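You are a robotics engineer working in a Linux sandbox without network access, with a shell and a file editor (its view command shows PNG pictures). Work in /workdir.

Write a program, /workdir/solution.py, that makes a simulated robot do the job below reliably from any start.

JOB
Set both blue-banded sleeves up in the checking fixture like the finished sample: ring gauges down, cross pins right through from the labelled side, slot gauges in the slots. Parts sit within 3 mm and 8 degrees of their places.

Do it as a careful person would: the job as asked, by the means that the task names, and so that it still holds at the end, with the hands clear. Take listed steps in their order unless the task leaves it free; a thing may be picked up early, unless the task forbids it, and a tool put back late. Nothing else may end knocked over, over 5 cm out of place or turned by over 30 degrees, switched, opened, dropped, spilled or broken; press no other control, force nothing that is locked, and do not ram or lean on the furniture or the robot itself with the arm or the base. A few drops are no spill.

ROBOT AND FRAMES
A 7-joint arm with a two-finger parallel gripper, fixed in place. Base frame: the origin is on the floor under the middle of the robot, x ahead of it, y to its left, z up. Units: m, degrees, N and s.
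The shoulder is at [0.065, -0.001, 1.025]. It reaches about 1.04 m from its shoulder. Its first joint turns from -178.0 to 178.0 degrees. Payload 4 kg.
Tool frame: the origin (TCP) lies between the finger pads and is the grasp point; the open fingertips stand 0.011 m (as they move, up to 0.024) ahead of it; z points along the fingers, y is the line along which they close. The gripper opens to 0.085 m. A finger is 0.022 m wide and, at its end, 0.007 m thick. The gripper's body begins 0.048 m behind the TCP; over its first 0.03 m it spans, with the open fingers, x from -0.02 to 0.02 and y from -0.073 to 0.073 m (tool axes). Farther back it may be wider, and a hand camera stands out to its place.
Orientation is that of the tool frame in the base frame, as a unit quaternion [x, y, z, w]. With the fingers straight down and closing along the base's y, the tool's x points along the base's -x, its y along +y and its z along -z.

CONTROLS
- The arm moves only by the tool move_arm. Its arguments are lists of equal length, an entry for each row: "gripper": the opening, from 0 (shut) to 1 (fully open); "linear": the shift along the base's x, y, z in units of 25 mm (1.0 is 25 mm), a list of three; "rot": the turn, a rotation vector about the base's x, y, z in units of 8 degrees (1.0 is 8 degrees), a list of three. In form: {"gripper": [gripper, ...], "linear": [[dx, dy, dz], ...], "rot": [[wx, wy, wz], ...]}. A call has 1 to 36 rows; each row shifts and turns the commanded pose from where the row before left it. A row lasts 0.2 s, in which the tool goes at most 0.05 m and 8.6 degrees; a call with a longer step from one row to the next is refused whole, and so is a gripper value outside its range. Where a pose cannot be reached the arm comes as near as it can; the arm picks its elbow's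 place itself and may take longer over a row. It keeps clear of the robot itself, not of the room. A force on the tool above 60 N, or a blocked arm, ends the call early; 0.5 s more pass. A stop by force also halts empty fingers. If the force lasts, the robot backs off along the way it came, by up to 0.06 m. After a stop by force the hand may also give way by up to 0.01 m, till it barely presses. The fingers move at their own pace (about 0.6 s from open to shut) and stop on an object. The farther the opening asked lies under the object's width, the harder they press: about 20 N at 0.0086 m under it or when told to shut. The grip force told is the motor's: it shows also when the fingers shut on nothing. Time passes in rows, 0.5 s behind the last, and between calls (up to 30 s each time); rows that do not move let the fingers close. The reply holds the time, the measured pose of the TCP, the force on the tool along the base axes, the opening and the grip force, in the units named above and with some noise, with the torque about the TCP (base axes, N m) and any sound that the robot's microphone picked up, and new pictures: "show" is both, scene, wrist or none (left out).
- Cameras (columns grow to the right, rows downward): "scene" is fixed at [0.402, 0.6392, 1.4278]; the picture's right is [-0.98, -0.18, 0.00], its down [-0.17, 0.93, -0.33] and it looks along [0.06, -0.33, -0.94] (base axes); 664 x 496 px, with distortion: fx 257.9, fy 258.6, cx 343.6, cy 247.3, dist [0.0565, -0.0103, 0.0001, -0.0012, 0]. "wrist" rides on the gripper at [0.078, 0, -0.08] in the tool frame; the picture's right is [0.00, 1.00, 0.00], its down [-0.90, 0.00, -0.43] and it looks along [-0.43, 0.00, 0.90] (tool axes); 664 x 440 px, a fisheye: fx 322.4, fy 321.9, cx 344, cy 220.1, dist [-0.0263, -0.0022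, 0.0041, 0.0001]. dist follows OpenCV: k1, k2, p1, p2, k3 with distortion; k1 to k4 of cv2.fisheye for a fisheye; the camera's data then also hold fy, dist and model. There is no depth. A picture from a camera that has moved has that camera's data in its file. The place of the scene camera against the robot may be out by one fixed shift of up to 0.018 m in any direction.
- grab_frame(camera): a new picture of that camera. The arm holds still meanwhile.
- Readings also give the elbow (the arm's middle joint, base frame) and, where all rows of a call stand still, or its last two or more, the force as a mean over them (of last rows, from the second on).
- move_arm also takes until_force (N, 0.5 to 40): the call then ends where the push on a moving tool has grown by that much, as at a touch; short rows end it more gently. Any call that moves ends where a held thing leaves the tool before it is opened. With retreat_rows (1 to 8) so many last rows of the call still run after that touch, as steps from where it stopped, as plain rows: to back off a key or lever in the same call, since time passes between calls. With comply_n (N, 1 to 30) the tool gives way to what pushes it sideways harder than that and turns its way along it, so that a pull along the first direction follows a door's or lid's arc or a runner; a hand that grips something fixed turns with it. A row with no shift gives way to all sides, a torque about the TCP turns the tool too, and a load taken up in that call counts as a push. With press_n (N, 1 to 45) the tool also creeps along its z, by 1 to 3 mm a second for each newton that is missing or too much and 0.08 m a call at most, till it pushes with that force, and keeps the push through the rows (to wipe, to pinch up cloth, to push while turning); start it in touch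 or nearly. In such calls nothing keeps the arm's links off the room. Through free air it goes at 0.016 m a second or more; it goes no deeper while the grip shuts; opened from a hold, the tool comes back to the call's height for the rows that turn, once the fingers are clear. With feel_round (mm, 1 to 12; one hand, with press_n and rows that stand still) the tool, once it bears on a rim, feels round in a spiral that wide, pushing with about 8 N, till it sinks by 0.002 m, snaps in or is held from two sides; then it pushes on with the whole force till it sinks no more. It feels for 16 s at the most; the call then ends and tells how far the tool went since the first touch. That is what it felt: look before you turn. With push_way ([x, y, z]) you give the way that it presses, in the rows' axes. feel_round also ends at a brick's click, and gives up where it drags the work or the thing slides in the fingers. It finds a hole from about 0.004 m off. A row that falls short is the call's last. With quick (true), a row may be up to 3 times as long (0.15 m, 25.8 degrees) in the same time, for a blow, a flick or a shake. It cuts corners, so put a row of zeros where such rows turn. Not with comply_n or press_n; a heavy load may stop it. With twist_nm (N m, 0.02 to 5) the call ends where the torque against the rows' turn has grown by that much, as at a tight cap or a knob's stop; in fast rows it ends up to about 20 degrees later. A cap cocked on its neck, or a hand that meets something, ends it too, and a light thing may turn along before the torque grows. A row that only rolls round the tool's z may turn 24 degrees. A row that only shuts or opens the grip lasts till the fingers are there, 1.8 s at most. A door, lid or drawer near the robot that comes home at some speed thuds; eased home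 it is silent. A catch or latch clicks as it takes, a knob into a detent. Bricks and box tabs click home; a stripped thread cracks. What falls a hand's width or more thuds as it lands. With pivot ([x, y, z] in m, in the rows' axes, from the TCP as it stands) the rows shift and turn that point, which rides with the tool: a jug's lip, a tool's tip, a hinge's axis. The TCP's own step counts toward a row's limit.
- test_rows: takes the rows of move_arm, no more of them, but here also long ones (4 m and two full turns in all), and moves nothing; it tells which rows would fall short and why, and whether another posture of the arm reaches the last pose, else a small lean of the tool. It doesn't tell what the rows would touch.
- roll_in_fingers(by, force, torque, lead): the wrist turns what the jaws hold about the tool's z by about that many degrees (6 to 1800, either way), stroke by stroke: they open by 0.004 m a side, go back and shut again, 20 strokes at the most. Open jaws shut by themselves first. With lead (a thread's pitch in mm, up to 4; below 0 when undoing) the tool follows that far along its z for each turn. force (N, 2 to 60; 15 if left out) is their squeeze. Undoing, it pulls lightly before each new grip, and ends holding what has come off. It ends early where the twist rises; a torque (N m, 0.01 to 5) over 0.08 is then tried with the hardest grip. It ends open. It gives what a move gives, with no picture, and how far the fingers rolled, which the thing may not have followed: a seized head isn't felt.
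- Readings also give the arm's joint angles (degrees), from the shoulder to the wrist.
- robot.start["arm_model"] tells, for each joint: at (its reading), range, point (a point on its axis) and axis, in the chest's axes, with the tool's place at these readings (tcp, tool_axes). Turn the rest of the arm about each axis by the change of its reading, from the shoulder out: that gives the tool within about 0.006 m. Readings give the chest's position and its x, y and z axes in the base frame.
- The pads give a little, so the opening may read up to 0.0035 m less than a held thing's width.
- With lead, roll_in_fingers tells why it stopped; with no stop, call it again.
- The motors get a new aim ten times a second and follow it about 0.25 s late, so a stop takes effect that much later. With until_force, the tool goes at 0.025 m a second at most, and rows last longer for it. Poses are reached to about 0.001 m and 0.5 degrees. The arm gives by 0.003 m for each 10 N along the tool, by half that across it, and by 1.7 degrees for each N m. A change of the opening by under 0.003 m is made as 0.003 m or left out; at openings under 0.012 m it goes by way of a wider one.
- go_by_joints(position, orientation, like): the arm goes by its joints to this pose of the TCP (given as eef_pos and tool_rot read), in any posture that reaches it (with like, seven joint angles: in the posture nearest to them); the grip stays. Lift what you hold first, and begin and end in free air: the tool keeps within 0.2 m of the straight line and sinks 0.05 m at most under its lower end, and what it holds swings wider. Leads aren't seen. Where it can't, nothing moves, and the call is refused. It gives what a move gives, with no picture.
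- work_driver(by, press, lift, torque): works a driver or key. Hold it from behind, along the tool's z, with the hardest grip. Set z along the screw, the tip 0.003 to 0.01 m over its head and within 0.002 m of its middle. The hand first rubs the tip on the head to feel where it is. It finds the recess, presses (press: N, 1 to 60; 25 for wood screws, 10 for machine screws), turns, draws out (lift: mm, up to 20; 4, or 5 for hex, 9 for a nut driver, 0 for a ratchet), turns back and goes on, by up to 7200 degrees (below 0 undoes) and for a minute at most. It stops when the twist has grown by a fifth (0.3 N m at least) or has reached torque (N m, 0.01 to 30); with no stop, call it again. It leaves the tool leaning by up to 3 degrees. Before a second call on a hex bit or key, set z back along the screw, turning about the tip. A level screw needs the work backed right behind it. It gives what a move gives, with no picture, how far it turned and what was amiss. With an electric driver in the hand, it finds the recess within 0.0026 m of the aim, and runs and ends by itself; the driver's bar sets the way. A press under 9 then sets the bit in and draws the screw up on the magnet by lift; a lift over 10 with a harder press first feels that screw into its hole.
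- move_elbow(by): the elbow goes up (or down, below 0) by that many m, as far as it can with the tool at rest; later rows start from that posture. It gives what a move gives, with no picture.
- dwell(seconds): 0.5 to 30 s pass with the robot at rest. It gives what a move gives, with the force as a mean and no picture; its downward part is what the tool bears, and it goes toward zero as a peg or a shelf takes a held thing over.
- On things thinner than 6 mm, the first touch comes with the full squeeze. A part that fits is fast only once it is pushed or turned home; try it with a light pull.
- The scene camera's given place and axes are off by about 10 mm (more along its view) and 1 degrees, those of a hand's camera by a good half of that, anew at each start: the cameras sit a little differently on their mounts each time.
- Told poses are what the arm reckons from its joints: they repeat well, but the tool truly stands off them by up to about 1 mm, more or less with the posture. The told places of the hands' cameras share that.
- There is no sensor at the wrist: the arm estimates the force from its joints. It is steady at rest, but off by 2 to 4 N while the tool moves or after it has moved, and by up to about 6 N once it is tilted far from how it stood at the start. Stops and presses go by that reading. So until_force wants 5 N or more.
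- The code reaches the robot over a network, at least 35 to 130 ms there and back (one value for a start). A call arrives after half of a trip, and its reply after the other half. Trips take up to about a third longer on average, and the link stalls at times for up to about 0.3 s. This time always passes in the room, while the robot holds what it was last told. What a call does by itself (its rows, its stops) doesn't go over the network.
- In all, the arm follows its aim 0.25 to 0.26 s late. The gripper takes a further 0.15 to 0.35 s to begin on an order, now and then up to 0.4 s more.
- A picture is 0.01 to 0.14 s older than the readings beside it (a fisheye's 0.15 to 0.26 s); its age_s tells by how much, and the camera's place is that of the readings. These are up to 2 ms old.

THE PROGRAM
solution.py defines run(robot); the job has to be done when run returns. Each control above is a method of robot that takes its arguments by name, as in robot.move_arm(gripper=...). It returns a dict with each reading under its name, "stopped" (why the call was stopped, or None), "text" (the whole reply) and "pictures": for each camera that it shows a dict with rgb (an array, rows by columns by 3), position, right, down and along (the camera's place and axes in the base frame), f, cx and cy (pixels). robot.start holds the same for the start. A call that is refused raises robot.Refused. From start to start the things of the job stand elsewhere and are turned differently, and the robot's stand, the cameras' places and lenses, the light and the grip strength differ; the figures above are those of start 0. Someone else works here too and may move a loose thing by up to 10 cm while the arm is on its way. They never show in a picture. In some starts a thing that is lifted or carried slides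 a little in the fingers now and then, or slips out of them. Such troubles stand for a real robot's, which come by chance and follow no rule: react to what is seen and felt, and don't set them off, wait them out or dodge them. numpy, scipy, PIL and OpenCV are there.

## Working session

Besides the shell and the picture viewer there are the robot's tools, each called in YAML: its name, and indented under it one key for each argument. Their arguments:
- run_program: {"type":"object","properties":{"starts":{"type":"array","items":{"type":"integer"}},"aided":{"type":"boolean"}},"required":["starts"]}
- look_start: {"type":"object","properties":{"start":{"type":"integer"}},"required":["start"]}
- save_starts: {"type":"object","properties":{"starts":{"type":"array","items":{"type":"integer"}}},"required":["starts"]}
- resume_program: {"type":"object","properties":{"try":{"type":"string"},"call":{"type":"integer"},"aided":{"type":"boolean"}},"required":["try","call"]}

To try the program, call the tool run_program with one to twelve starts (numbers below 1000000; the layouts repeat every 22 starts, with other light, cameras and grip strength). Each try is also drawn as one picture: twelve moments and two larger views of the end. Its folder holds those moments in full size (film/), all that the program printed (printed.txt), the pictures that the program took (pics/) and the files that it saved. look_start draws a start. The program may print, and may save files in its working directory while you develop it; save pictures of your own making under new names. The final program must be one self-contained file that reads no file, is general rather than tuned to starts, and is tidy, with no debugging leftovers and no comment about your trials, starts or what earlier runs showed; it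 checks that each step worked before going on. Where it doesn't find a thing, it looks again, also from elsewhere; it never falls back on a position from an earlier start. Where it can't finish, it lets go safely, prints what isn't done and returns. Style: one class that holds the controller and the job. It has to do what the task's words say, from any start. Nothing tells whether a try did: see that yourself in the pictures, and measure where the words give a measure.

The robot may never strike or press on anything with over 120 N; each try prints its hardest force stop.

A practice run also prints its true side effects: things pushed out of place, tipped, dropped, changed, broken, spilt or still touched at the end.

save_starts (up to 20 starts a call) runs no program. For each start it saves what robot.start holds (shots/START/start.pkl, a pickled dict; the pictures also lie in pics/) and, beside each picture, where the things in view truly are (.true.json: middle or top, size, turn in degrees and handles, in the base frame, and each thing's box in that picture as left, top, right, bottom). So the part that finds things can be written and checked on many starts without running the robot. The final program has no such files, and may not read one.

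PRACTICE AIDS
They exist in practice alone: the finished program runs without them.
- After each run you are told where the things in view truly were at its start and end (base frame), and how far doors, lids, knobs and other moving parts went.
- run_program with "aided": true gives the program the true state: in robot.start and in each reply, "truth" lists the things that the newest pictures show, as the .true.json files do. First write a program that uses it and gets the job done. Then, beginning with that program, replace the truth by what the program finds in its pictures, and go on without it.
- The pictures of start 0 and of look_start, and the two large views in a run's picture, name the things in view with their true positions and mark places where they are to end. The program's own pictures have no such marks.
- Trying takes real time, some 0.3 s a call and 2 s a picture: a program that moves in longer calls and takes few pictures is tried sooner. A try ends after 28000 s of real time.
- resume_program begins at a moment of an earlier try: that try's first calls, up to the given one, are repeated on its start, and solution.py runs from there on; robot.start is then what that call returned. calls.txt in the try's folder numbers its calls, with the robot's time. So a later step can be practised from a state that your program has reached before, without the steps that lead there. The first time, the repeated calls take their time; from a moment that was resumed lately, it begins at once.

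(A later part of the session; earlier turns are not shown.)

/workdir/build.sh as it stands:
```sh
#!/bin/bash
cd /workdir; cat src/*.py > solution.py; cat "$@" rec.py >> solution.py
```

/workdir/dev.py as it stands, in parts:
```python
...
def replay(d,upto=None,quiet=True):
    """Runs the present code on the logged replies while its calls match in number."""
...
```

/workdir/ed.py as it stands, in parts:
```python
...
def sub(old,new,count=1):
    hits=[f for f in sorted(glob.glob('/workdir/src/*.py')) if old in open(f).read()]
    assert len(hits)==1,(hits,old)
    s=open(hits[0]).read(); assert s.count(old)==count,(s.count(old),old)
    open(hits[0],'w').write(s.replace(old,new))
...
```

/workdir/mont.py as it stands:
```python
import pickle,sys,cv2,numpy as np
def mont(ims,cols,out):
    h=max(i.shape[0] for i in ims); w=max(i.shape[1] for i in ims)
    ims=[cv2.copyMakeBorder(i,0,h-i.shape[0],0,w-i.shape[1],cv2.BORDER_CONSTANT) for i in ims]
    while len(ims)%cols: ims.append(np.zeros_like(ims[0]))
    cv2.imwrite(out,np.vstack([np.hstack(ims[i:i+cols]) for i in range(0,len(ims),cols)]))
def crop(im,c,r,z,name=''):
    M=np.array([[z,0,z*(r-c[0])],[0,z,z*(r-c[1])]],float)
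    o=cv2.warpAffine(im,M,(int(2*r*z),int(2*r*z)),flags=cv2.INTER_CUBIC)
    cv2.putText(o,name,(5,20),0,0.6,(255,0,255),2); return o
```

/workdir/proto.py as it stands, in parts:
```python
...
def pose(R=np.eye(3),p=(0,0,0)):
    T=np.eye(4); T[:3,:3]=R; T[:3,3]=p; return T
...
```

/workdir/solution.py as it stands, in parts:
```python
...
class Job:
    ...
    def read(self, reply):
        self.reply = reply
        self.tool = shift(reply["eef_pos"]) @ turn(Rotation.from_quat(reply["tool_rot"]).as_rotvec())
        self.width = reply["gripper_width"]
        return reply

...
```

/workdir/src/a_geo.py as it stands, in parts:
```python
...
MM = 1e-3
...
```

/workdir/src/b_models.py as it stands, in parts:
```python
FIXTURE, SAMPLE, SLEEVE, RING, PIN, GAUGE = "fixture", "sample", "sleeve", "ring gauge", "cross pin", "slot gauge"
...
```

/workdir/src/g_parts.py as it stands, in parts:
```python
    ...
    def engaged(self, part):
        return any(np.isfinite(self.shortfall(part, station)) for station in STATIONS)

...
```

```bash
cd /workdir; cat src/h_job.py; cat rec.py; cat x_resume.py; cat d.sh; cat ed.py
```

```text
    # ------------------------------------------------------------------------------------ handling

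    def grips(self, part, hold):
        """The poses of the tool, in a part's frame, that take it by a hold, and how poor each is."""
        angles = grid(bearing(-part.pose[2, :3]) + np.arange(0, 360, 15), hold.tilts)
        grips = np.array([shift(hold.height * UP) @ grip_turn(*pair) @ yaw(hold.roll) for pair in angles])
        grips = grips[(part.pose @ grips)[:, 2, 2] < -0.4]
        corners = grid((-11 * MM, 11 * MM), np.array([-1, 1]) * (hold.width / 2 + 8 * MM), [0], [1])
        bites = hold.bite
        for rows, floor in (((part.pose @ grips)[:, 2], underside(part) + 1.5 * MM), (grips[:, 2], hold.floor)):
            bites = np.minimum(bites, ((rows @ corners.T).min(1) - floor) / np.maximum(-rows[:, 2], 0.01))
        poor = 3 * (1 - bites / hold.bite) + 200 * (bites < 0) + 20 * abs((part.pose @ grips)[:, 2, 1])
        grips[:, :3, 3] += grips[:, :3, 2] * (bites - fingertip(hold.width))[:, None]
        return grips, poor

    def goals(self, part, station, grips, width):
        """For each grip the tool's pose that seats a part best, and its cost."""
        turns = PARTS[part.kind].turns
        seats = np.array([self.seat(part.kind, station) @ yaw(360 * turn / turns) for turn in range(turns)])
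        tools = seats @ grips[:, None]
        costs = self.cost(tools, width + 0.016, part)
        if part.kind == GAUGE:
            # The hand has to be able to go on by a quarter turn, to find the slots.
            costs = np.max([np.roll(costs, -more, 1) for more in range(turns // 4 + 2)], 0)
        if part is self.held:
            costs += 0.5 * np.tanh(abs(tools - self.tool)[..., :3, :3].sum((-1, -2)))
        return tools[np.arange(len(grips)), costs.argmin(1)], costs.min(1)

    def plan_grip(self, part, station):
        """The hold and grip that suit both the part's place and its seat, or else serve to turn it over."""
        plans = []
        for hold in PARTS[part.kind].holds:
            grips, poor = self.grips(part, hold)
            for play, penalty in ((0.022, 0), (0.009, 2.5)) if len(grips) else ():
                costs = poor + penalty + hold.penalty + self.cost(part.pose @ grips, hold.width + play, part)
                best = costs.argsort()[:120]
                regrip = FEASIBLE + 20 * (1 + grips[best, 2, 2])
                onward = self.goals(part, station, grips[best], hold.width)[1] if hold.final else regrip
                costs = costs[best] + np.minimum(onward, regrip)
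                plans.append((costs.min(), hold, grips[best[costs.argmin()]], hold.width + play))
        cost, hold, grip, opening = min(plans, key=lambda plan: plan[0])
        if cost > 190:
            raise self.draw_clear(part)
        dbg("plan", part.kind, round(cost, 1), "open", opening, hold.height, "lean", angle_between((part.pose @ grip)[:3, 2], -UP).round(), "heading", self.lean_and_heading(part.pose @ grip)[1].round())
        return hold, grip, opening

    def grasp(self, part, station):
        """Goes over a part, makes sure that it is still there, and takes it."""
        if self.twisted():
            self.unwind()
        for _ in range(3):
            hold, grip, self.opening = self.plan_grip(part, station)
            before = part.pose
            self.travel(shift(0.07 * UP) @ part.pose @ grip)
            view = self.look()
            self.best_fit(part, [before], [view], on_the_level, (10, 6, 4, 3, 2), presumed=0.5)
            change = gap(before, part.pose)
            dbg("hover", part.kind, np.array([part.support, part.likeness]), change / ([MM] * 3 + [DEG] * 3))
            if part.support < 0.42 or part.likeness < 0.15:
                raise self.lose(part, "is no longer where it was")
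            if length(change[:3]) < 4 * MM and length(change[3:]) < 6 * DEG:
                break
        goal = part.pose @ grip
        hemmed_in = self.depths(goal, hand_hull(self.opening), self.relief(part, 4 * MM)).max() > 0
        if self.failed_grips >= (1 if hemmed_in else 3) and not self.engaged(part):
            raise self.draw_clear(part)
        self.failed_grips += 1
        self.glide(shift((self.aim[2, 3] - goal[2, 3]) * UP) @ goal)
        if self.glide(shift(6 * MM * UP) @ goal, 0.005, until_force=10):
            self.glide(goal, 0.002, until_force=10)
        if length(goal[:3, 3] - self.tool[:3, 3]) > 2.5 * MM:
            self.shunned.append(goal)
            raise self.lose(part, "could not be reached with the fingers")
        self.set_fingers(0)
        dbg("shut", self.width, self.reply["grip_force"], (self.tool[:3, 3] - goal[:3, 3]) / MM)
        if not -4.5 * MM < self.width - hold.width < 2.5 * MM:
            self.set_fingers(hold.width + 0.022)
            self.shunned.append(goal)
            raise self.lose(part, "was not gripped properly")
        if part.kind == PIN:
            # The pads take the hexagonal handle by two of its edges, or roll it onto two flats.
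            across = bearing(self.tool[:3, 1] @ part.pose[:3, :3])
            part.pose = part.pose @ yaw(wrap(across - 30 * (self.width < 18.5 * MM), 60))
        centred = place(inverse(self.tool) @ part.pose, hold.height * UP)[1]
        part.grip = part.first_grip = shift([0, -centred, 0]) @ inverse(self.tool) @ part.pose
        part.width, part.notches, self.held, self.failed_grips = self.width, 0, part, 0
        return hold

    def check_grip(self, view, doubt=False):
        """Measures how the part sits in the fingers now: mostly it stays or slides down, in doubt it may have tipped."""
        part, axes, slack = self.held, yaw(bearing(self.tool[:3, 1]) - 90)[:3, :3], 4 if doubt else 1
        centre = place(self.tool, (fingertip(self.width) - 8 * MM) * UP)
        poses = [shift(-drop * MM * UP) @ about(centre, turn(self.tool[:3, 1] * tip * DEG)) @ self.tool @ part.first_grip
                 for drop in range(-3, 16, 3) for tip in (range(-24, 25, 8) if doubt else [0])]
        self.best_fit(part, [self.tool @ part.grip] + poses, [view], by((0.4 * slack, 1, 2), (0.3, slack, 0.3)),
                      (5, 3, 2), axes, presumed=0.5)
        dbg("grip", part.kind, np.array([part.support, part.likeness]), gap(part.first_grip, inverse(self.tool) @ part.pose) / ([MM] * 3 + [DEG] * 3), self.width)
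        if not plausible(part):
            if doubt:
                raise Mishap(f"a {part.kind} has shifted in the fingers")
            return self.check_grip(view, doubt=True)
        if part.kind == SLEEVE:
            part.notches = part.notches + self.notches(part, view)
            part.pose = part.pose @ yaw(part.notches.argmax())
        part.grip = inverse(self.tool) @ part.pose

    def let_go(self):
        """Opens the fingers and lifts them clear; gives a view from before and one from after the lift."""
        self.held = None
        self.set_fingers(self.width + 0.016)
        close = self.look()
        self.glide(shift(0.07 * UP) @ self.aim)
        return [close, self.look()]

    def unfit(self, spots, part):
        """How poor points of the bench are as a place for a part: crowded, near the edge or hard to reach."""
        crowding = sum(self.heights(self.relief(part, margin), spots) > 0.005 for margin in (0.01, 0.03, 0.05, 0.07, 0.09))
        return (crowding + 20 * np.maximum(abs(length((spots - self.shoulder)[..., :2]) - 0.52) - 0.06, 0)
                + 40 * np.maximum(-place(inverse(self.area), spots)[..., 1] - 0.1, 0))

    def put_down(self):
        """Sets the held part on a free patch of the bench, upright if the hand can lean so far."""
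        part = self.held
        spots = place(self.area, grid(np.arange(-0.3, 0.31, 0.02), np.arange(-0.12, 0.13, 0.02), [0]))
        spot = spots[(self.unfit(spots, part) + length(spots - self.tool[:3, 3])).argmin()]
        points = np.r_[place(part.grip, SKINS[part.kind]), hand_hull(self.width + 0.016) + 2 * MM * UP]
        tools = np.array([grip_turn(*pair) for pair in grid(np.arange(0, 360, 15), np.arange(-60, 61, 2))])
        tools[:, :3, 3] = spot - np.outer((tools[:, 2, :3] @ points.T).min(1), UP)
        axes = (tools @ part.grip)[:, :3, 2]
        costs = np.min([poor + 3 * abs(90 - angle_between(axes, UP) - slope)
                        for slope, poor in PARTS[part.kind].rests.items()], 0)
        if part.kind != PIN:
            # A part that lies is taken from its top's side, which therefore should not face away.
            costs += 10 * np.maximum(axes[:, :2] @ unit((spot - self.shoulder)[:2]), 0)
        goal = tools[(costs + self.cost(shift(2 * MM * UP) @ tools, self.width + 0.016, part)).argmin()]
        self.travel(shift(0.025 * UP) @ goal)
        self.glide(shift(-3 * MM * UP) @ goal, 0.002, until_force=6)
        self.lose(part, "was put down")
        self.let_go()

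    def draw_clear(self, part):
        """Sets the shut fingertips on a part that they can't get round, and draws it toward free bench."""
        skin = place(part.pose, SKINS[part.kind])
        top = skin[skin[:, 2] > skin[:, 2].max() - 1.5 * MM].mean(0)
        angles = grid(np.arange(0, 360, 15), np.arange(-50, 51, 10))
        tools = np.array([shift(top + 0.011 * abs(np.sin(tilt * DEG)) * UP) @ grip_turn(heading, tilt) @ shift(-fingertip(0) * UP)
                          for heading, tilt in angles])
        costs = self.cost(tools, 0, part) + 0.1 * abs(angles[:, 1])
        if costs.min() > 190:
            return Hopeless(f"a {part.kind} lies out of the hand's reach")
        ways = np.c_[0.04 * circle(16), np.zeros(16)]
        way = ways[self.unfit(skin[::5] + np.multiply.outer((0.3, 0.6, 1), ways)[:, :, None], part).mean((0, 2)).argmin()]
        self.opening, self.failed_grips, goal = 0, 0, tools[costs.argmin()]
        dbg("drag", costs.min(), angles[costs.argmin()], way)
        self.travel(shift(0.04 * UP) @ goal)
        self.glide(shift(-2 * MM * UP) @ goal, 0.003, until_force=6)
        self.glide(shift(way) @ self.aim, 0.004, press_n=5, push_way=[0, 0, -1])
        self.glide(shift(0.04 * UP) @ self.aim)
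        return self.lose(part, "had to be drawn clear")

    # ------------------------------------------------------------------------------------- the job

    def goal(self, station):
        tools, costs = self.goals(self.held, station, inverse(self.held.grip)[None], self.width)
        if costs[0] > FEASIBLE:
            raise Mishap(f"a {self.held.kind} has to be taken another way")
        return tools[0]

    def line_up(self, station, doubt):
        """Brings the held part before its seat, and measures both from there."""
        kind = self.held.kind
        for height in (0.045 * (kind == PIN), 0, 0, 0):
            back = shift(height * UP - self.way_in(kind, station) * (abs(PARTS[kind].stroke) + 0.022))
            before = self.goal(station)
            self.travel(back @ before)
            view = self.look()
            self.check_grip(view, doubt)
            doubt = False
            if self.track_fixture([view]) and not height:
                change = gap(before, self.goal(station))
                if length(np.cross(change[:3], self.way_in(kind, station))) < 10 * MM and length(change[3:]) < 10 * DEG:
                    return
        raise Mishap(f"a {kind} could not be lined up")

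    def find_slots(self):
        """Turns the gauge on the sleeve under a light push, pausing where it sinks, till its blades are in."""
        levels = [self.tool[2, 3]] * 2
        while len(levels) < 30 and levels[0] - levels[-1] < 2.5 * MM:
            angle = -1 if levels[-2] - levels[-1] > 0.6 * MM else 4
            self.follow([about(self.held.pose[:3, 3], yaw(angle)) @ self.aim], press_n=7, push_way=[0, 0, -1])
            levels.append(self.tool[2, 3])
            dbg("twist", (levels[0] - self.tool[2, 3]) / MM, self.reply["force"], self.reply["ft_torque"])
        self.glide(about(self.held.pose[:3, 3], yaw(-1)) @ self.aim)

    def push_home(self, station, aside):
        """Pushes the held part gently along its way in. Tells whether it got to its seat."""
        part, way = self.held, self.way_in(self.held.kind, station)
        goal = shift(self.seat(part.kind, station)[:3, :2] @ aside) @ self.goal(station)
        start = min(abs(PARTS[part.kind].stroke) + 5 * MM, (goal - self.tool)[:3, 3] @ way)
        self.glide(shift(-way * start) @ goal, 0.008)
        self.settle(shift(-way * start) @ goal)
        # The fixture stands loose, so a pin is not pushed past its seat.
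        end = 0 if part.kind == PIN else -3 * MM
        stops = np.r_[np.arange(start, start - 0.018, -0.002), np.arange(start - 0.018, end, -0.004)]
        self.follow([shift(-way * stop) @ goal for stop in [*stops[stops > end], end]], until_force=PARTS[part.kind].force)
        dbg("pushed", (self.tool[:3, 3] - goal[:3, 3]) @ self.seat(part.kind, station)[:3, :3] / MM, self.reply["force"])
        for turning in (part.kind == GAUGE, False):
            view = self.look()
            self.track_fixture([view])
            self.check_grip(view)
            dbg("short", self.shortfall(part, station) / MM)
            home = self.seated(part, station, PARTS[part.kind].leeway)
            if home or not turning or not self.engaged(part):
                return home
            self.find_slots()

    def set_part(self, kind, station):
        part = self.next_part(kind, station)
        hold = self.grasp(part, station)
        if not hold.final:
            raise Mishap(f"a {kind} has to be turned over")
        if kind == SLEEVE:
            self.check_grip(self.look())
        for attempt, aside in enumerate(MM * np.array([(0, 0), (0, 0), (0, 2), (0, -2), (2, 0), (-2, 0)])):
            if attempt or not np.isfinite(self.shortfall(part, station)):
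                self.line_up(station, doubt=attempt == 1)
            if self.push_home(station, aside):
                views = self.let_go()
                self.track_fixture(views)
                return self.inspect(part, views)
            way = self.way_in(kind, station)
            back = abs(PARTS[kind].stroke) + 0.022 - (self.seat(kind, station) - part.pose)[:3, 3] @ way
            self.glide(shift(-way * back) @ self.aim, 0.005, until_force=15)
        self.doubtful = True
        raise Mishap(f"a {kind} would not go in")

    def check_all(self):
        """Looks over what is on the fixture from the labelled side. A pin vouches for the sleeve it goes through."""
        views = [self.look_at(self.fixture.pose @ shift([0.04 * side, 0, 0.04]), (0.06 * side, -0.09, 0.19), 40 * side)
                 for side in (-1, 1)]
        if self.track_fixture(views):
            undone = self.undone()
            for kind, station in product(ORDER, STATIONS):
                for part in self.all_of(kind) if kind != SLEEVE or (PIN, station) in undone else ():
                    if np.isfinite(self.shortfall(part, station)):
                        self.inspect(part, views)
            self.doubtful = False

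    def free_hand(self):
        if self.held and self.engaged(self.held):
            self.let_go()
        elif self.held:
            self.put_down()

    def step(self):
        """Does the next thing that the job needs. Tells whether it is finished."""
        self.free_hand()
        if not self.ready:
            self.get_bearings()
        for kind in ORDER:
            while len(self.all_of(kind)) < 2:
                self.hunt(kind)
        if self.doubtful:
            self.check_all()
        elif self.undone():
            self.set_part(*self.undone()[0])
            self.doubtful |= not self.undone()
        return not self.doubtful and not self.undone()

    def run(self):
        for _ in range(50):
            try:
                if self.step():
                    break
            except (Mishap, self.robot.Refused) as mishap:
                print(f"Trouble: {mishap}.")
                dbg("TROUBLE", mishap)
                if isinstance(mishap, Hopeless):
                    break
        self.withdraw()
        missing = [f"{station} {kind}" for kind, station in self.undone()]
        print(f"Not done: {', '.join(missing)}." if missing else "Both sleeves are set up.")

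    def withdraw(self):
        """Lets go of anything still held and lifts the hand clear."""
        for _ in range(3):
            try:
                self.free_hand()
            except (Mishap, self.robot.Refused) as mishap:
                print(f"Trouble: {mishap}.")
        self.rise()


def run(robot):
    Job(robot).run()


# ---- development trailer
import pickle as _pk, traceback as _tb, builtins as _bi
class _Rec:
    def __init__(s,r): s._r=r; s.start=r.start; s.Refused=r.Refused; s.log=[('start',{},r.start)]
    def __getattr__(s,n):
        f=getattr(s._r,n)
        def g(**kw):
            o=f(**kw); s.log.append((n,kw,o)); return o
        return g
np.set_printoptions(suppress=True,precision=2,linewidth=200,legacy='1.25')
_run=run
def run(robot):
    global dbg
    r=_Rec(robot); f=open('dbg.txt','w')
    def dbg(*a): _bi.print('[%d %.0fs]'%(len(r.log)-1,r.log[-1][2].get('time_s',0)),*a,file=f,flush=True)
    try: _run(r)
    except Exception: _tb.print_exc(); _tb.print_exc(file=f)
    finally: _pk.dump(r.log,open('log.pkl','wb'))

def run(robot):
    import pickle
    d,call=open('/workdir/resume.txt').read().split()[:2]; steps_=int(open('/workdir/resume.txt').read().split()[2])
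    j=Job(SimpleNamespace(start=pickle.load(open(f'/workdir/runs/{d}/log.pkl','rb'))[0][2]))
    j.__dict__.update(pickle.load(open(f'/workdir/states/{d}_{call}.pkl','rb')))
    j.robot=robot; j.read(robot.start)
    for _ in range(steps_):
        try:
            if j.step(): break
        except Mishap as m: print(m); dbg('TROUBLE',m)
    print(j.undone())
#!/bin/bash
# d.sh RUN : short form of dbg.txt
cat /workdir/runs/$1/dbg.txt | grep -v -E "twist|track|look|find.*False|\] cal|plate|label" | sed -e 's/stopped in row \([0-9]*\).*got/r\1/' -e 's/array//' -e 's/\(\.[0-9][0-9][0-9][0-9]\)[0-9]*/\1/g' -e 's/  */ /g' | cut -c1-150
import glob
def sub(old,new,count=1):
    hits=[f for f in sorted(glob.glob('/workdir/src/*.py')) if old in open(f).read()]
    assert len(hits)==1,(hits,old)
    s=open(hits[0]).read(); assert s.count(old)==count,(s.count(old),old)
    open(hits[0],'w').write(s.replace(old,new))
def between(a,b,new):
    hits=[f for f in sorted(glob.glob('/workdir/src/*.py')) if a in open(f).read()]
    assert len(hits)==1,(hits,a)
    s=open(hits[0]).read(); i=s.index(a); k=len(s) if b is None else s.index(b,i+1)
    open(hits[0],'w').write(s[:i]+new+s[k:])
```

```bash
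cd /workdir; ./build.sh; python -c "import ast;ast.parse(open('solution.py').read())"; tail -5 solution.py
```

```text
    r=_Rec(robot); f=open('dbg.txt','w')
    def dbg(*a): _bi.print('[%d %.0fs]'%(len(r.log)-1,r.log[-1][2].get('time_s',0)),*a,file=f,flush=True)
    try: _run(r)
    except Exception: _tb.print_exc(); _tb.print_exc(file=f)
    finally: _pk.dump(r.log,open('log.pkl','wb'))
```

run_program:
  starts: [6,14,18,19]

```text
start 6: the program ran to its end; ended at 54 s after 22 calls; force stops 0; side effects: none; picture: runs/017_start6/film.png
truly, at the start (base frame, m): ring gauge middle [0.489, 0.372, 0.744], turned -65.0 degrees; blue-banded sleeve middle [0.422, 0.492, 0.764], turned -32.0 degrees; cross pin middle [0.461, 0.218, 0.743], turned -87.0 degrees; slot gauge middle [0.368, 0.348, 0.75], turned 167.0 degrees; ring gauge middle [0.727, 0.262, 0.744], turned 87.0 degrees; blue-banded sleeve middle [0.876, 0.033, 0.764], turned 0.0 degrees; cross pin middle [0.596, 0.113, 0.743], turned 87.0 degrees; slot gauge middle [0.702, 0.07, 0.75], turned -9.0 degrees; checking fixture middle [0.587, 0.262, 0.768], turned -45.0 degrees
truly, at the end (base frame, m): ring gauge middle [0.489, 0.372, 0.744], turned -65.0 degrees; blue-banded sleeve middle [0.422, 0.492, 0.764], turned -32.0 degrees; cross pin middle [0.461, 0.218, 0.743], turned -87.0 degrees; slot gauge middle [0.368, 0.348, 0.75], turned 167.0 degrees; ring gauge middle [0.727, 0.262, 0.744], turned 87.0 degrees; blue-banded sleeve middle [0.876, 0.033, 0.764], turned 0.0 degrees; cross pin middle [0.596, 0.113, 0.743], turned 87.0 degrees; slot gauge middle [0.702, 0.07, 0.75], turned -9.0 degrees; bore plug middle [0.845, 0.209, 0.753], turned -135.0 degrees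; bore plug middle [0.834, 0.248, 0.753], turned -135.0 degrees; setting master middle [1.025, 0.05, 0.765], turned -135.0 degrees; checking fixture middle [0.587, 0.262, 0.768], turned -45.0 degrees; pulse button middle [0.858, 0.352, 0.81], slid to -0.0 (shut 0.0, open 0.004); comparator head middle [1.07, 0.292, 0.922], slid to 0.0003 (shut 0.0, open 0.042)
truly, parts that move: pulse button slides from 0 (shut) to 4 (open) mm: -0 at the start, -0 to -0 on the way, -0 at the end; demagnetiser power switch turns from 0 (shut) to 60 (open) degrees: 0 at the start, 0 to 0 on the way, 0 at the end; vice jaw slides from 0 (shut) to 36 (open) mm: 0 at the start, 0 to 0 on the way, 0 at the end; vice crank turns from 0 (shut) to 3240 (open) degrees: 0 at the start, 0 to 0 on the way, 0 at the end; comparator head slides from 0 (shut) to 42 (open) mm: 0.3 at the start, 0.3 to 0.3 on the way, 0.3 at the end
Traceback (most recent call last):
  File "solution.py", line 1365, in run
    try: _run(r)
         ~~~~^^^
  File "solution.py", line 1347, in run
    Job(robot).run()
    ~~~~~~~~~~~~~~^^
  File "solution.py", line 1325, in run
    if self.step():
       ~~~~~~~~~^^
  File "solution.py", line 1311, in step
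    self.get_bearings()
    ~~~~~~~~~~~~~~~~~^^
  File "solution.py", line 930, in get_bearings
    self.search(kind, views[-5:], [False])
    ~~~~~~~~~~~^^^^^^^^^^^^^^^^^^^^^^^^^^^
  File "solution.py", line 987, in search
    self.doubtful |= self.engaged(part)
                     ~~~~~~~~~~~~^^^^^^
  File "solution.py", line 1029, in engaged
    return any(np.isfinite(self.shortfall(part, station)) for station in STATIONS)
  File "solution.py", line 1029, in <genexpr>
    return any(np.isfinite(self.shortfall(part, station)) for station in STATIONS)
                           ~~~~~~~~~~~~~~^^^^^^^^^^^^^^^
  File "solution.py", line 1023, in shortfall
    own, stroke = inverse(self.seat(part.kind, station)) @ part.pose, PARTS[part.kind].stroke
                          ~~~~~~~~~^^^^^^^^^^^^^^^^^^^^
  File "solution.py", line 1016, in seat
    return self.fixture.pose @ shift([STATIONS[station], 0, PLATE_TOP]) @ PARTS[kind].seat
                                                                          ^^^^^^^^^^^^^^^^
AttributeError: 'types.SimpleNamespace' object has no attribute 'seat'

start 14: the program ran to its end; ended at 55 s after 22 calls; force stops 0; side effects: none; picture: runs/017_start14/film.png
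truly, at the start (base frame, m): ring gauge middle [0.695, 0.273, 0.744], turned -165.0 degrees; blue-banded sleeve middle [0.295, 0.322, 0.764], turned -45.0 degrees; cross pin middle [0.44, 0.124, 0.743], turned -24.0 degrees; slot gauge middle [0.288, 0.221, 0.75], turned 40.0 degrees; ring gauge middle [0.711, 0.091, 0.744], turned -76.0 degrees; blue-banded sleeve middle [0.633, 0.021, 0.764], turned 51.0 degrees; cross pin middle [0.681, -0.036, 0.743], turned -44.0 degrees; slot gauge middle [0.741, -0.062, 0.75], turned 93.0 degrees; checking fixture middle [0.552, 0.156, 0.768], turned -45.0 degrees; glued sample middle [0.297, 0.425, 0.784], turned -45.0 degrees; pulse button middle [0.822, 0.246, 0.81], slid to -0.0 (shut 0.0, open 0.004); bore plug middle [0.799, 0.142, 0.753], turned -135.0 degrees; bore plug middle [0.81, 0.103, 0.753], turned -135.0 degrees; vice jaw middle [0.472, 0.574, 0.784], slid to 0.0 (shut 0.0, open 0.036)
truly, at the end (base frame, m): ring gauge middle [0.695, 0.273, 0.744], turned -165.0 degrees; blue-banded sleeve middle [0.295, 0.322, 0.764], turned -45.0 degrees; cross pin middle [0.44, 0.124, 0.743], turned -24.0 degrees; slot gauge middle [0.288, 0.221, 0.75], turned 40.0 degrees; ring gauge middle [0.711, 0.091, 0.744], turned -76.0 degrees; blue-banded sleeve middle [0.633, 0.021, 0.764], turned 51.0 degrees; cross pin middle [0.681, -0.036, 0.743], turned -44.0 degrees; slot gauge middle [0.741, -0.062, 0.75], turned 93.0 degrees; bore plug middle [0.81, 0.103, 0.753], turned -135.0 degrees; bore plug middle [0.799, 0.142, 0.753], turned -135.0 degrees; setting master middle [0.99, -0.056, 0.765], turned -135.0 degrees; checking fixture middle [0.552, 0.156, 0.768], turned -45.0 degrees; pulse button middle [0.822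, 0.246, 0.81], slid to -0.0 (shut 0.0, open 0.004); comparator head middle [1.035, 0.186, 0.922], slid to 0.0003 (shut 0.0, open 0.042)
truly, parts that move: pulse button slides from 0 (shut) to 4 (open) mm: -0 at the start, -0 to -0 on the way, -0 at the end; vice jaw slides from 0 (shut) to 36 (open) mm: 0 at the start, 0 to 0 on the way, 0 at the end; demagnetiser power switch turns from 0 (shut) to 60 (open) degrees: 0 at the start, 0 to 0 on the way, 0 at the end; vice crank turns from 0 (shut) to 3240 (open) degrees: 0 at the start, 0 to 0 on the way, 0 at the end; comparator head slides from 0 (shut) to 42 (open) mm: 0.3 at the start, 0.3 to 0.3 on the way, 0.3 at the end
Traceback (most recent call last):
  File "solution.py", line 1365, in run
    try: _run(r)
         ~~~~^^^
  File "solution.py", line 1347, in run
    Job(robot).run()
    ~~~~~~~~~~~~~~^^
  File "solution.py", line 1325, in run
    if self.step():
       ~~~~~~~~~^^
  File "solution.py", line 1311, in step
    self.get_bearings()
    ~~~~~~~~~~~~~~~~~^^
  File "solution.py", line 930, in get_bearings
    self.search(kind, views[-5:], [False])
    ~~~~~~~~~~~^^^^^^^^^^^^^^^^^^^^^^^^^^^
  File "solution.py", line 987, in search
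    self.doubtful |= self.engaged(part)
                     ~~~~~~~~~~~~^^^^^^
  File "solution.py", line 1029, in engaged
    return any(np.isfinite(self.shortfall(part, station)) for station in STATIONS)
  File "solution.py", line 1029, in <genexpr>
    return any(np.isfinite(self.shortfall(part, station)) for station in STATIONS)
                           ~~~~~~~~~~~~~~^^^^^^^^^^^^^^^
  File "solution.py", line 1023, in shortfall
    own, stroke = inverse(self.seat(part.kind, station)) @ part.pose, PARTS[part.kind].stroke
                          ~~~~~~~~~^^^^^^^^^^^^^^^^^^^^
  File "solution.py", line 1016, in seat
    return self.fixture.pose @ shift([STATIONS[station], 0, PLATE_TOP]) @ PARTS[kind].seat
                                                                          ^^^^^^^^^^^^^^^^
AttributeError: 'types.SimpleNamespace' object has no attribute 'seat'

start 18: the program ran to its end; ended at 53 s after 22 calls; force stops 0; side effects: none; picture: runs/017_start18/film.png
truly, at the start (base frame, m): ring gauge middle [0.459, 0.387, 0.744], turned 125.0 degrees; blue-banded sleeve middle [0.375, 0.453, 0.764], turned 96.0 degrees; cross pin middle [0.445, 0.288, 0.743], turned 16.0 degrees; slot gauge middle [0.36, 0.331, 0.75], turned -31.0 degrees; ring gauge middle [0.779, 0.324, 0.744], turned -34.0 degrees; blue-banded sleeve middle [0.774, 0.082, 0.764], turned 170.0 degrees; cross pin middle [0.5, 0.146, 0.743], turned 1.0 degrees; slot gauge middle [0.688, 0.011, 0.75], turned 162.0 degrees; glued sample middle [0.333, 0.531, 0.784], turned -45.0 degrees
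truly, at the end (base frame, m): ring gauge middle [0.459, 0.387, 0.744], turned 125.0 degrees; blue-banded sleeve middle [0.375, 0.453, 0.764], turned 96.0 degrees; cross pin middle [0.445, 0.288, 0.743], turned 16.0 degrees; slot gauge middle [0.36, 0.331, 0.75], turned -31.0 degrees; ring gauge middle [0.779, 0.324, 0.744], turned -34.0 degrees; blue-banded sleeve middle [0.774, 0.082, 0.764], turned 170.0 degrees; cross pin middle [0.5, 0.146, 0.743], turned 1.0 degrees; slot gauge middle [0.688, 0.011, 0.75], turned 162.0 degrees; bore plug middle [0.845, 0.209, 0.753], turned -135.0 degrees; bore plug middle [0.834, 0.248, 0.753], turned -135.0 degrees; setting master middle [1.025, 0.05, 0.765], turned -135.0 degrees; checking fixture middle [0.587, 0.262, 0.768], turned -45.0 degrees; pulse button middle [0.858, 0.352, 0.81], slid to -0.0 (shut 0.0, open 0.004); comparator head middle [1.07, 0.292, 0.922], slid to 0.0003 (shut 0.0, open 0.042)
truly, parts that move: vice jaw slides from 0 (shut) to 36 (open) mm: 0 at the start, 0 to 0 on the way, 0 at the end; vice crank turns from 0 (shut) to 3240 (open) degrees: 0 at the start, 0 to 0 on the way, 0 at the end; pulse button slides from 0 (shut) to 4 (open) mm: -0 at the start, -0 to -0 on the way, -0 at the end; demagnetiser power switch turns from 0 (shut) to 60 (open) degrees: 0 at the start, 0 to 0 on the way, 0 at the end; comparator head slides from 0 (shut) to 42 (open) mm: 0.3 at the start, 0.3 to 0.3 on the way, 0.3 at the end
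Traceback (most recent call last):
  File "solution.py", line 1365, in run
    try: _run(r)
         ~~~~^^^
  File "solution.py", line 1347, in run
    Job(robot).run()
    ~~~~~~~~~~~~~~^^
  File "solution.py", line 1325, in run
    if self.step():
       ~~~~~~~~~^^
  File "solution.py", line 1311, in step
    self.get_bearings()
    ~~~~~~~~~~~~~~~~~^^
  File "solution.py", line 930, in get_bearings
    self.search(kind, views[-5:], [False])
    ~~~~~~~~~~~^^^^^^^^^^^^^^^^^^^^^^^^^^^
  File "solution.py", line 987, in search
    self.doubtful |= self.engaged(part)
                     ~~~~~~~~~~~~^^^^^^
  File "solution.py", line 1029, in engaged
    return any(np.isfinite(self.shortfall(part, station)) for station in STATIONS)
  File "solution.py", line 1029, in <genexpr>
    return any(np.isfinite(self.shortfall(part, station)) for station in STATIONS)
                           ~~~~~~~~~~~~~~^^^^^^^^^^^^^^^
  File "solution.py", line 1023, in shortfall
    own, stroke = inverse(self.seat(part.kind, station)) @ part.pose, PARTS[part.kind].stroke
                          ~~~~~~~~~^^^^^^^^^^^^^^^^^^^^
  File "solution.py", line 1016, in seat
    return self.fixture.pose @ shift([STATIONS[station], 0, PLATE_TOP]) @ PARTS[kind].seat
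                                                                          ^^^^^^^^^^^^^^^^
AttributeError: 'types.SimpleNamespace' object has no attribute 'seat'

start 19: the program ran to its end; ended at 53 s after 22 calls; force stops 0; side effects: none; picture: runs/017_start19/film.png
truly, at the start (base frame, m): ring gauge middle [0.63, 0.374, 0.744], turned -27.0 degrees; blue-banded sleeve middle [0.476, 0.423, 0.764], turned 67.0 degrees; cross pin middle [0.479, 0.229, 0.743], turned -180.0 degrees; slot gauge middle [0.42, 0.354, 0.75], turned -8.0 degrees; ring gauge middle [0.745, 0.063, 0.744], turned -102.0 degrees; blue-banded sleeve middle [0.907, 0.02, 0.764], turned -162.0 degrees; cross pin middle [0.674, -0.017, 0.743], turned 121.0 degrees; slot gauge middle [0.856, -0.072, 0.75], turned 84.0 degrees; checking fixture middle [0.622, 0.226, 0.768], turned -45.0 degrees; glued sample middle [0.368, 0.496, 0.784], turned -45.0 degrees
truly, at the end (base frame, m): ring gauge middle [0.63, 0.374, 0.744], turned -27.0 degrees; blue-banded sleeve middle [0.476, 0.423, 0.764], turned 67.0 degrees; cross pin middle [0.479, 0.229, 0.743], turned -180.0 degrees; slot gauge middle [0.42, 0.354, 0.75], turned -8.0 degrees; ring gauge middle [0.745, 0.063, 0.744], turned -102.0 degrees; blue-banded sleeve middle [0.907, 0.02, 0.764], turned -162.0 degrees; cross pin middle [0.674, -0.017, 0.743], turned 121.0 degrees; slot gauge middle [0.856, -0.072, 0.75], turned 84.0 degrees; bore plug middle [0.88, 0.173, 0.753], turned -135.0 degrees; setting master middle [1.061, 0.014, 0.765], turned -135.0 degrees; bore plug middle [0.87, 0.212, 0.753], turned -135.0 degrees; checking fixture middle [0.622, 0.226, 0.768], turned -45.0 degrees; pulse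 button middle [0.893, 0.316, 0.81], slid to -0.0 (shut 0.0, open 0.004); comparator head middle [1.105, 0.257, 0.922], slid to 0.0003 (shut 0.0, open 0.042)
truly, parts that move: pulse button slides from 0 (shut) to 4 (open) mm: -0 at the start, -0 to -0 on the way, -0 at the end; vice jaw slides from 0 (shut) to 36 (open) mm: 0 at the start, 0 to 0 on the way, 0 at the end; demagnetiser power switch turns from 0 (shut) to 60 (open) degrees: 0 at the start, 0 to 0 on the way, 0 at the end; vice crank turns from 0 (shut) to 3240 (open) degrees: 0 at the start, 0 to 0 on the way, 0 at the end; comparator head slides from 0 (shut) to 42 (open) mm: 0.3 at the start, 0.3 to 0.3 on the way, 0.3 at the end
Traceback (most recent call last):
  File "solution.py", line 1365, in run
    try: _run(r)
         ~~~~^^^
  File "solution.py", line 1347, in run
    Job(robot).run()
    ~~~~~~~~~~~~~~^^
  File "solution.py", line 1325, in run
    if self.step():
       ~~~~~~~~~^^
  File "solution.py", line 1311, in step
    self.get_bearings()
    ~~~~~~~~~~~~~~~~~^^
  File "solution.py", line 930, in get_bearings
    self.search(kind, views[-5:], [False])
    ~~~~~~~~~~~^^^^^^^^^^^^^^^^^^^^^^^^^^^
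  File "solution.py", line 987, in search
    self.doubtful |= self.engaged(part)
                     ~~~~~~~~~~~~^^^^^^
  File "solution.py", line 1029, in engaged
    return any(np.isfinite(self.shortfall(part, station)) for station in STATIONS)
  File "solution.py", line 1029, in <genexpr>
    return any(np.isfinite(self.shortfall(part, station)) for station in STATIONS)
                           ~~~~~~~~~~~~~~^^^^^^^^^^^^^^^
  File "solution.py", line 1023, in shortfall
    own, stroke = inverse(self.seat(part.kind, station)) @ part.pose, PARTS[part.kind].stroke
                          ~~~~~~~~~^^^^^^^^^^^^^^^^^^^^
  File "solution.py", line 1016, in seat
    return self.fixture.pose @ shift([STATIONS[station], 0, PLATE_TOP]) @ PARTS[kind].seat
                                                                          ^^^^^^^^^^^^^^^^
AttributeError: 'types.SimpleNamespace' object has no attribute 'seat'
```

```bash
cd /workdir; python - <<'E'
from ed import *
sub("self.doubtful |= self.engaged(part)","self.doubtful |= kind != SAMPLE and self.engaged(part)")
E
cat dev.py; cat mkstate.py; which pyflakes pylint flake8; python -c "import pyflakes" ; nproc; free -g
```

```text
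import glob,pickle,sys,time,os
exec(''.join(open(f).read() for f in sorted(glob.glob('/workdir/src/*.py'))).replace('if calibrate:','if np.any(calibrate):'))
from mont import *
np.set_printoptions(suppress=True,precision=2,linewidth=200)
def dbg(*a): pass
NS=SimpleNamespace
KIND={'checking fixture':FIXTURE,'blue-banded sleeve':SLEEVE,'ring gauge':RING,'cross pin':PIN,'slot gauge':GAUGE}
def load(d):
    return pickle.load(open(glob.glob(f'/workdir/runs/{d}/log.pkl')[0],'rb'))
def true_pose(u):
    k=KIND[u['name']]; c=np.array(u['centre'],float); T=yaw(u['yaw'])
    if k==PIN: return shift(c+[0,0,.00066 if c[2]<.744 else 0])@T@turn([-np.pi/2,0,0])@shift([0,0,-.022])
    return shift(c-[0,0,u['size'][2]/2 if c[2]>.769 else c[2]-.735])@T
def true_things(T): return [NS(kind=KIND[u['name']],pose=true_pose(u)) for u in T if u['name'] in KIND]
def getview(j,o):
    j.read(o); v=j.new_view(); v.rgb=o['pictures']['wrist']['rgb']; v.truth=o.get('truth'); return v
def draw(j,v,things,r=None,size=330,name='',found=True,c3=None):
    cam=v.tool@j.mount; c3=things[0].pose[:3,3] if c3 is None else c3; c=project(v.lens,place(inverse(cam),c3))
    if r is None: r=0.065*322/length(c3-cam[:3,3])
    z=size/2/r; M=np.array([[z,0,z*(r-c[0])],[0,z,z*(r-c[1])]],float)
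    o=cv2.warpAffine(np.clip(v.image[:,:,::-1]*200,0,255).astype(np.uint8),M,(size,size),flags=cv2.INTER_CUBIC)
    for t in things:
        e=find_edges(v,cam,t.pose,SHAPES[t.kind],j.surroundings(t,v),2)
        for p in (e.pixels-c+r)*z: cv2.circle(o,(int(p[0]*16),int(p[1]*16)),12,(255,0,255),-1,cv2.LINE_AA,4)
    cv2.putText(o,str(name),(5,18),0,0.5,(0,0,255),1); return o
def flat(t): return np.array([20*MM,20*MM,0,0,0,0.5 if t.kind in(FIXTURE,PIN) else 0])
def views_of(d,calls,mount=None,bench=0.735):
    L=load(d); j=Job(NS(start=L[0][2])); j.bench=bench
    V=[getview(j,L[i][2]) for i in calls]
    return j,V,L
def replay(d,upto=None,quiet=True):
    """Runs the present code on the logged replies while its calls match in number."""
    L=load(d)
    class R:
        start=L[0][2]; Refused=KeyError; i=0
        def move_arm(s,**kw):
            s.i+=1
            if s.i>(upto or len(L)-1): raise StopIteration
            return L[s.i][2]
    j=Job(R()); j.all=[]; nv=j.new_view
    def new_view():
        v=nv(); v.call=j.robot.i; j.all.append(v); return v
    j.new_view=new_view
    try: j.run()
    except StopIteration: pass
    return j,L
def state(d,call):
    L=load(d); j=Job(NS(start=L[0][2])); j.__dict__.update(pickle.load(open(f'/workdir/states/{d}_{call}.pkl','rb'))); return j,L
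"""mkstate.py RUN CALL...: replays a run with the code that it ran, and saves the Job's state after those calls."""
import sys,pickle,copy,glob,numpy as np
from types import SimpleNamespace as NS
d=sys.argv[1]; calls=sorted(map(int,sys.argv[2:]))
src=open(f'/workdir/runs/{d}/solution.py').read().split('# ---- development trailer')[0]
G={}; exec(src,G); G['dbg']=lambda *a:None
L=pickle.load(open(f'/workdir/runs/{d}/log.pkl','rb'))
class R:
    start=L[0][2]; Refused=KeyError; i=0
    def call(s,**kw):
        if s.i in calls:
            pickle.dump({k:v for k,v in j.__dict__.items() if k!='robot'},open(f'/workdir/states/{d}_{s.i}.pkl','wb')); print('saved',s.i)
        if s.i>=calls[-1]: raise StopIteration
        s.i+=1
        assert 'gripper' not in kw or len(kw['gripper'])==len(L[s.i][1]['gripper']),s.i
        return L[s.i][2]
    move_arm=go_by_joints=call
j=G['Job'](R())
try: j.run()
except StopIteration: pass
2
               total        used        free      shared  buff/cache   available
Mem:               3           0           3           0           0           3
Swap:              0           0           0which: no pyflakes in (/usr/local/sbin:/usr/local/bin:/usr/sbin:/usr/bin:/sbin:/bin)
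which: no pylint in (/usr/local/sbin:/usr/local/bin:/usr/sbin:/usr/bin:/sbin:/bin)
which: no flake8 in (/usr/local/sbin:/usr/local/bin:/usr/sbin:/usr/bin:/sbin:/bin)
Traceback (most recent call last):
  File "<string>", line 1, in <module>
    import pyflakes
ModuleNotFoundError: No module named 'pyflakes'
```

```bash
cd /workdir; ./build.sh; python - <<'E'
from dev import *
for d in ['017_start6','017_start18']:
    j,L=replay(d); print([(t.kind,(t.pose[:3,3]/MM).round()) for t in j.things], j.doubtful)
E
```

```text
[('fixture', array([587., 263., 736.])), ('sample', array([339., 538., 736.])), ('sleeve', array([877.,  33., 736.])), ('sleeve', array([422., 493., 736.])), ('ring gauge', array([728., 263., 736.])), ('ring gauge', array([489., 373., 736.])), ('cross pin', array([617., 113., 745.])), ('cross pin', array([440., 217., 745.])), ('slot gauge', array([368., 349., 736.])), ('slot gauge', array([702.,  71., 736.]))] False
[('fixture', array([587., 262., 736.])), ('sample', array([339., 538., 736.])), ('sleeve', array([375., 454., 736.])), ('sleeve', array([773.,  82., 736.])), ('ring gauge', array([459., 387., 736.])), ('ring gauge', array([779., 324., 736.])), ('cross pin', array([500., 125., 744.])), ('cross pin', array([451., 268., 744.])), ('slot gauge', array([688.,  12., 736.])), ('slot gauge', array([360., 331., 736.]))] False
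```

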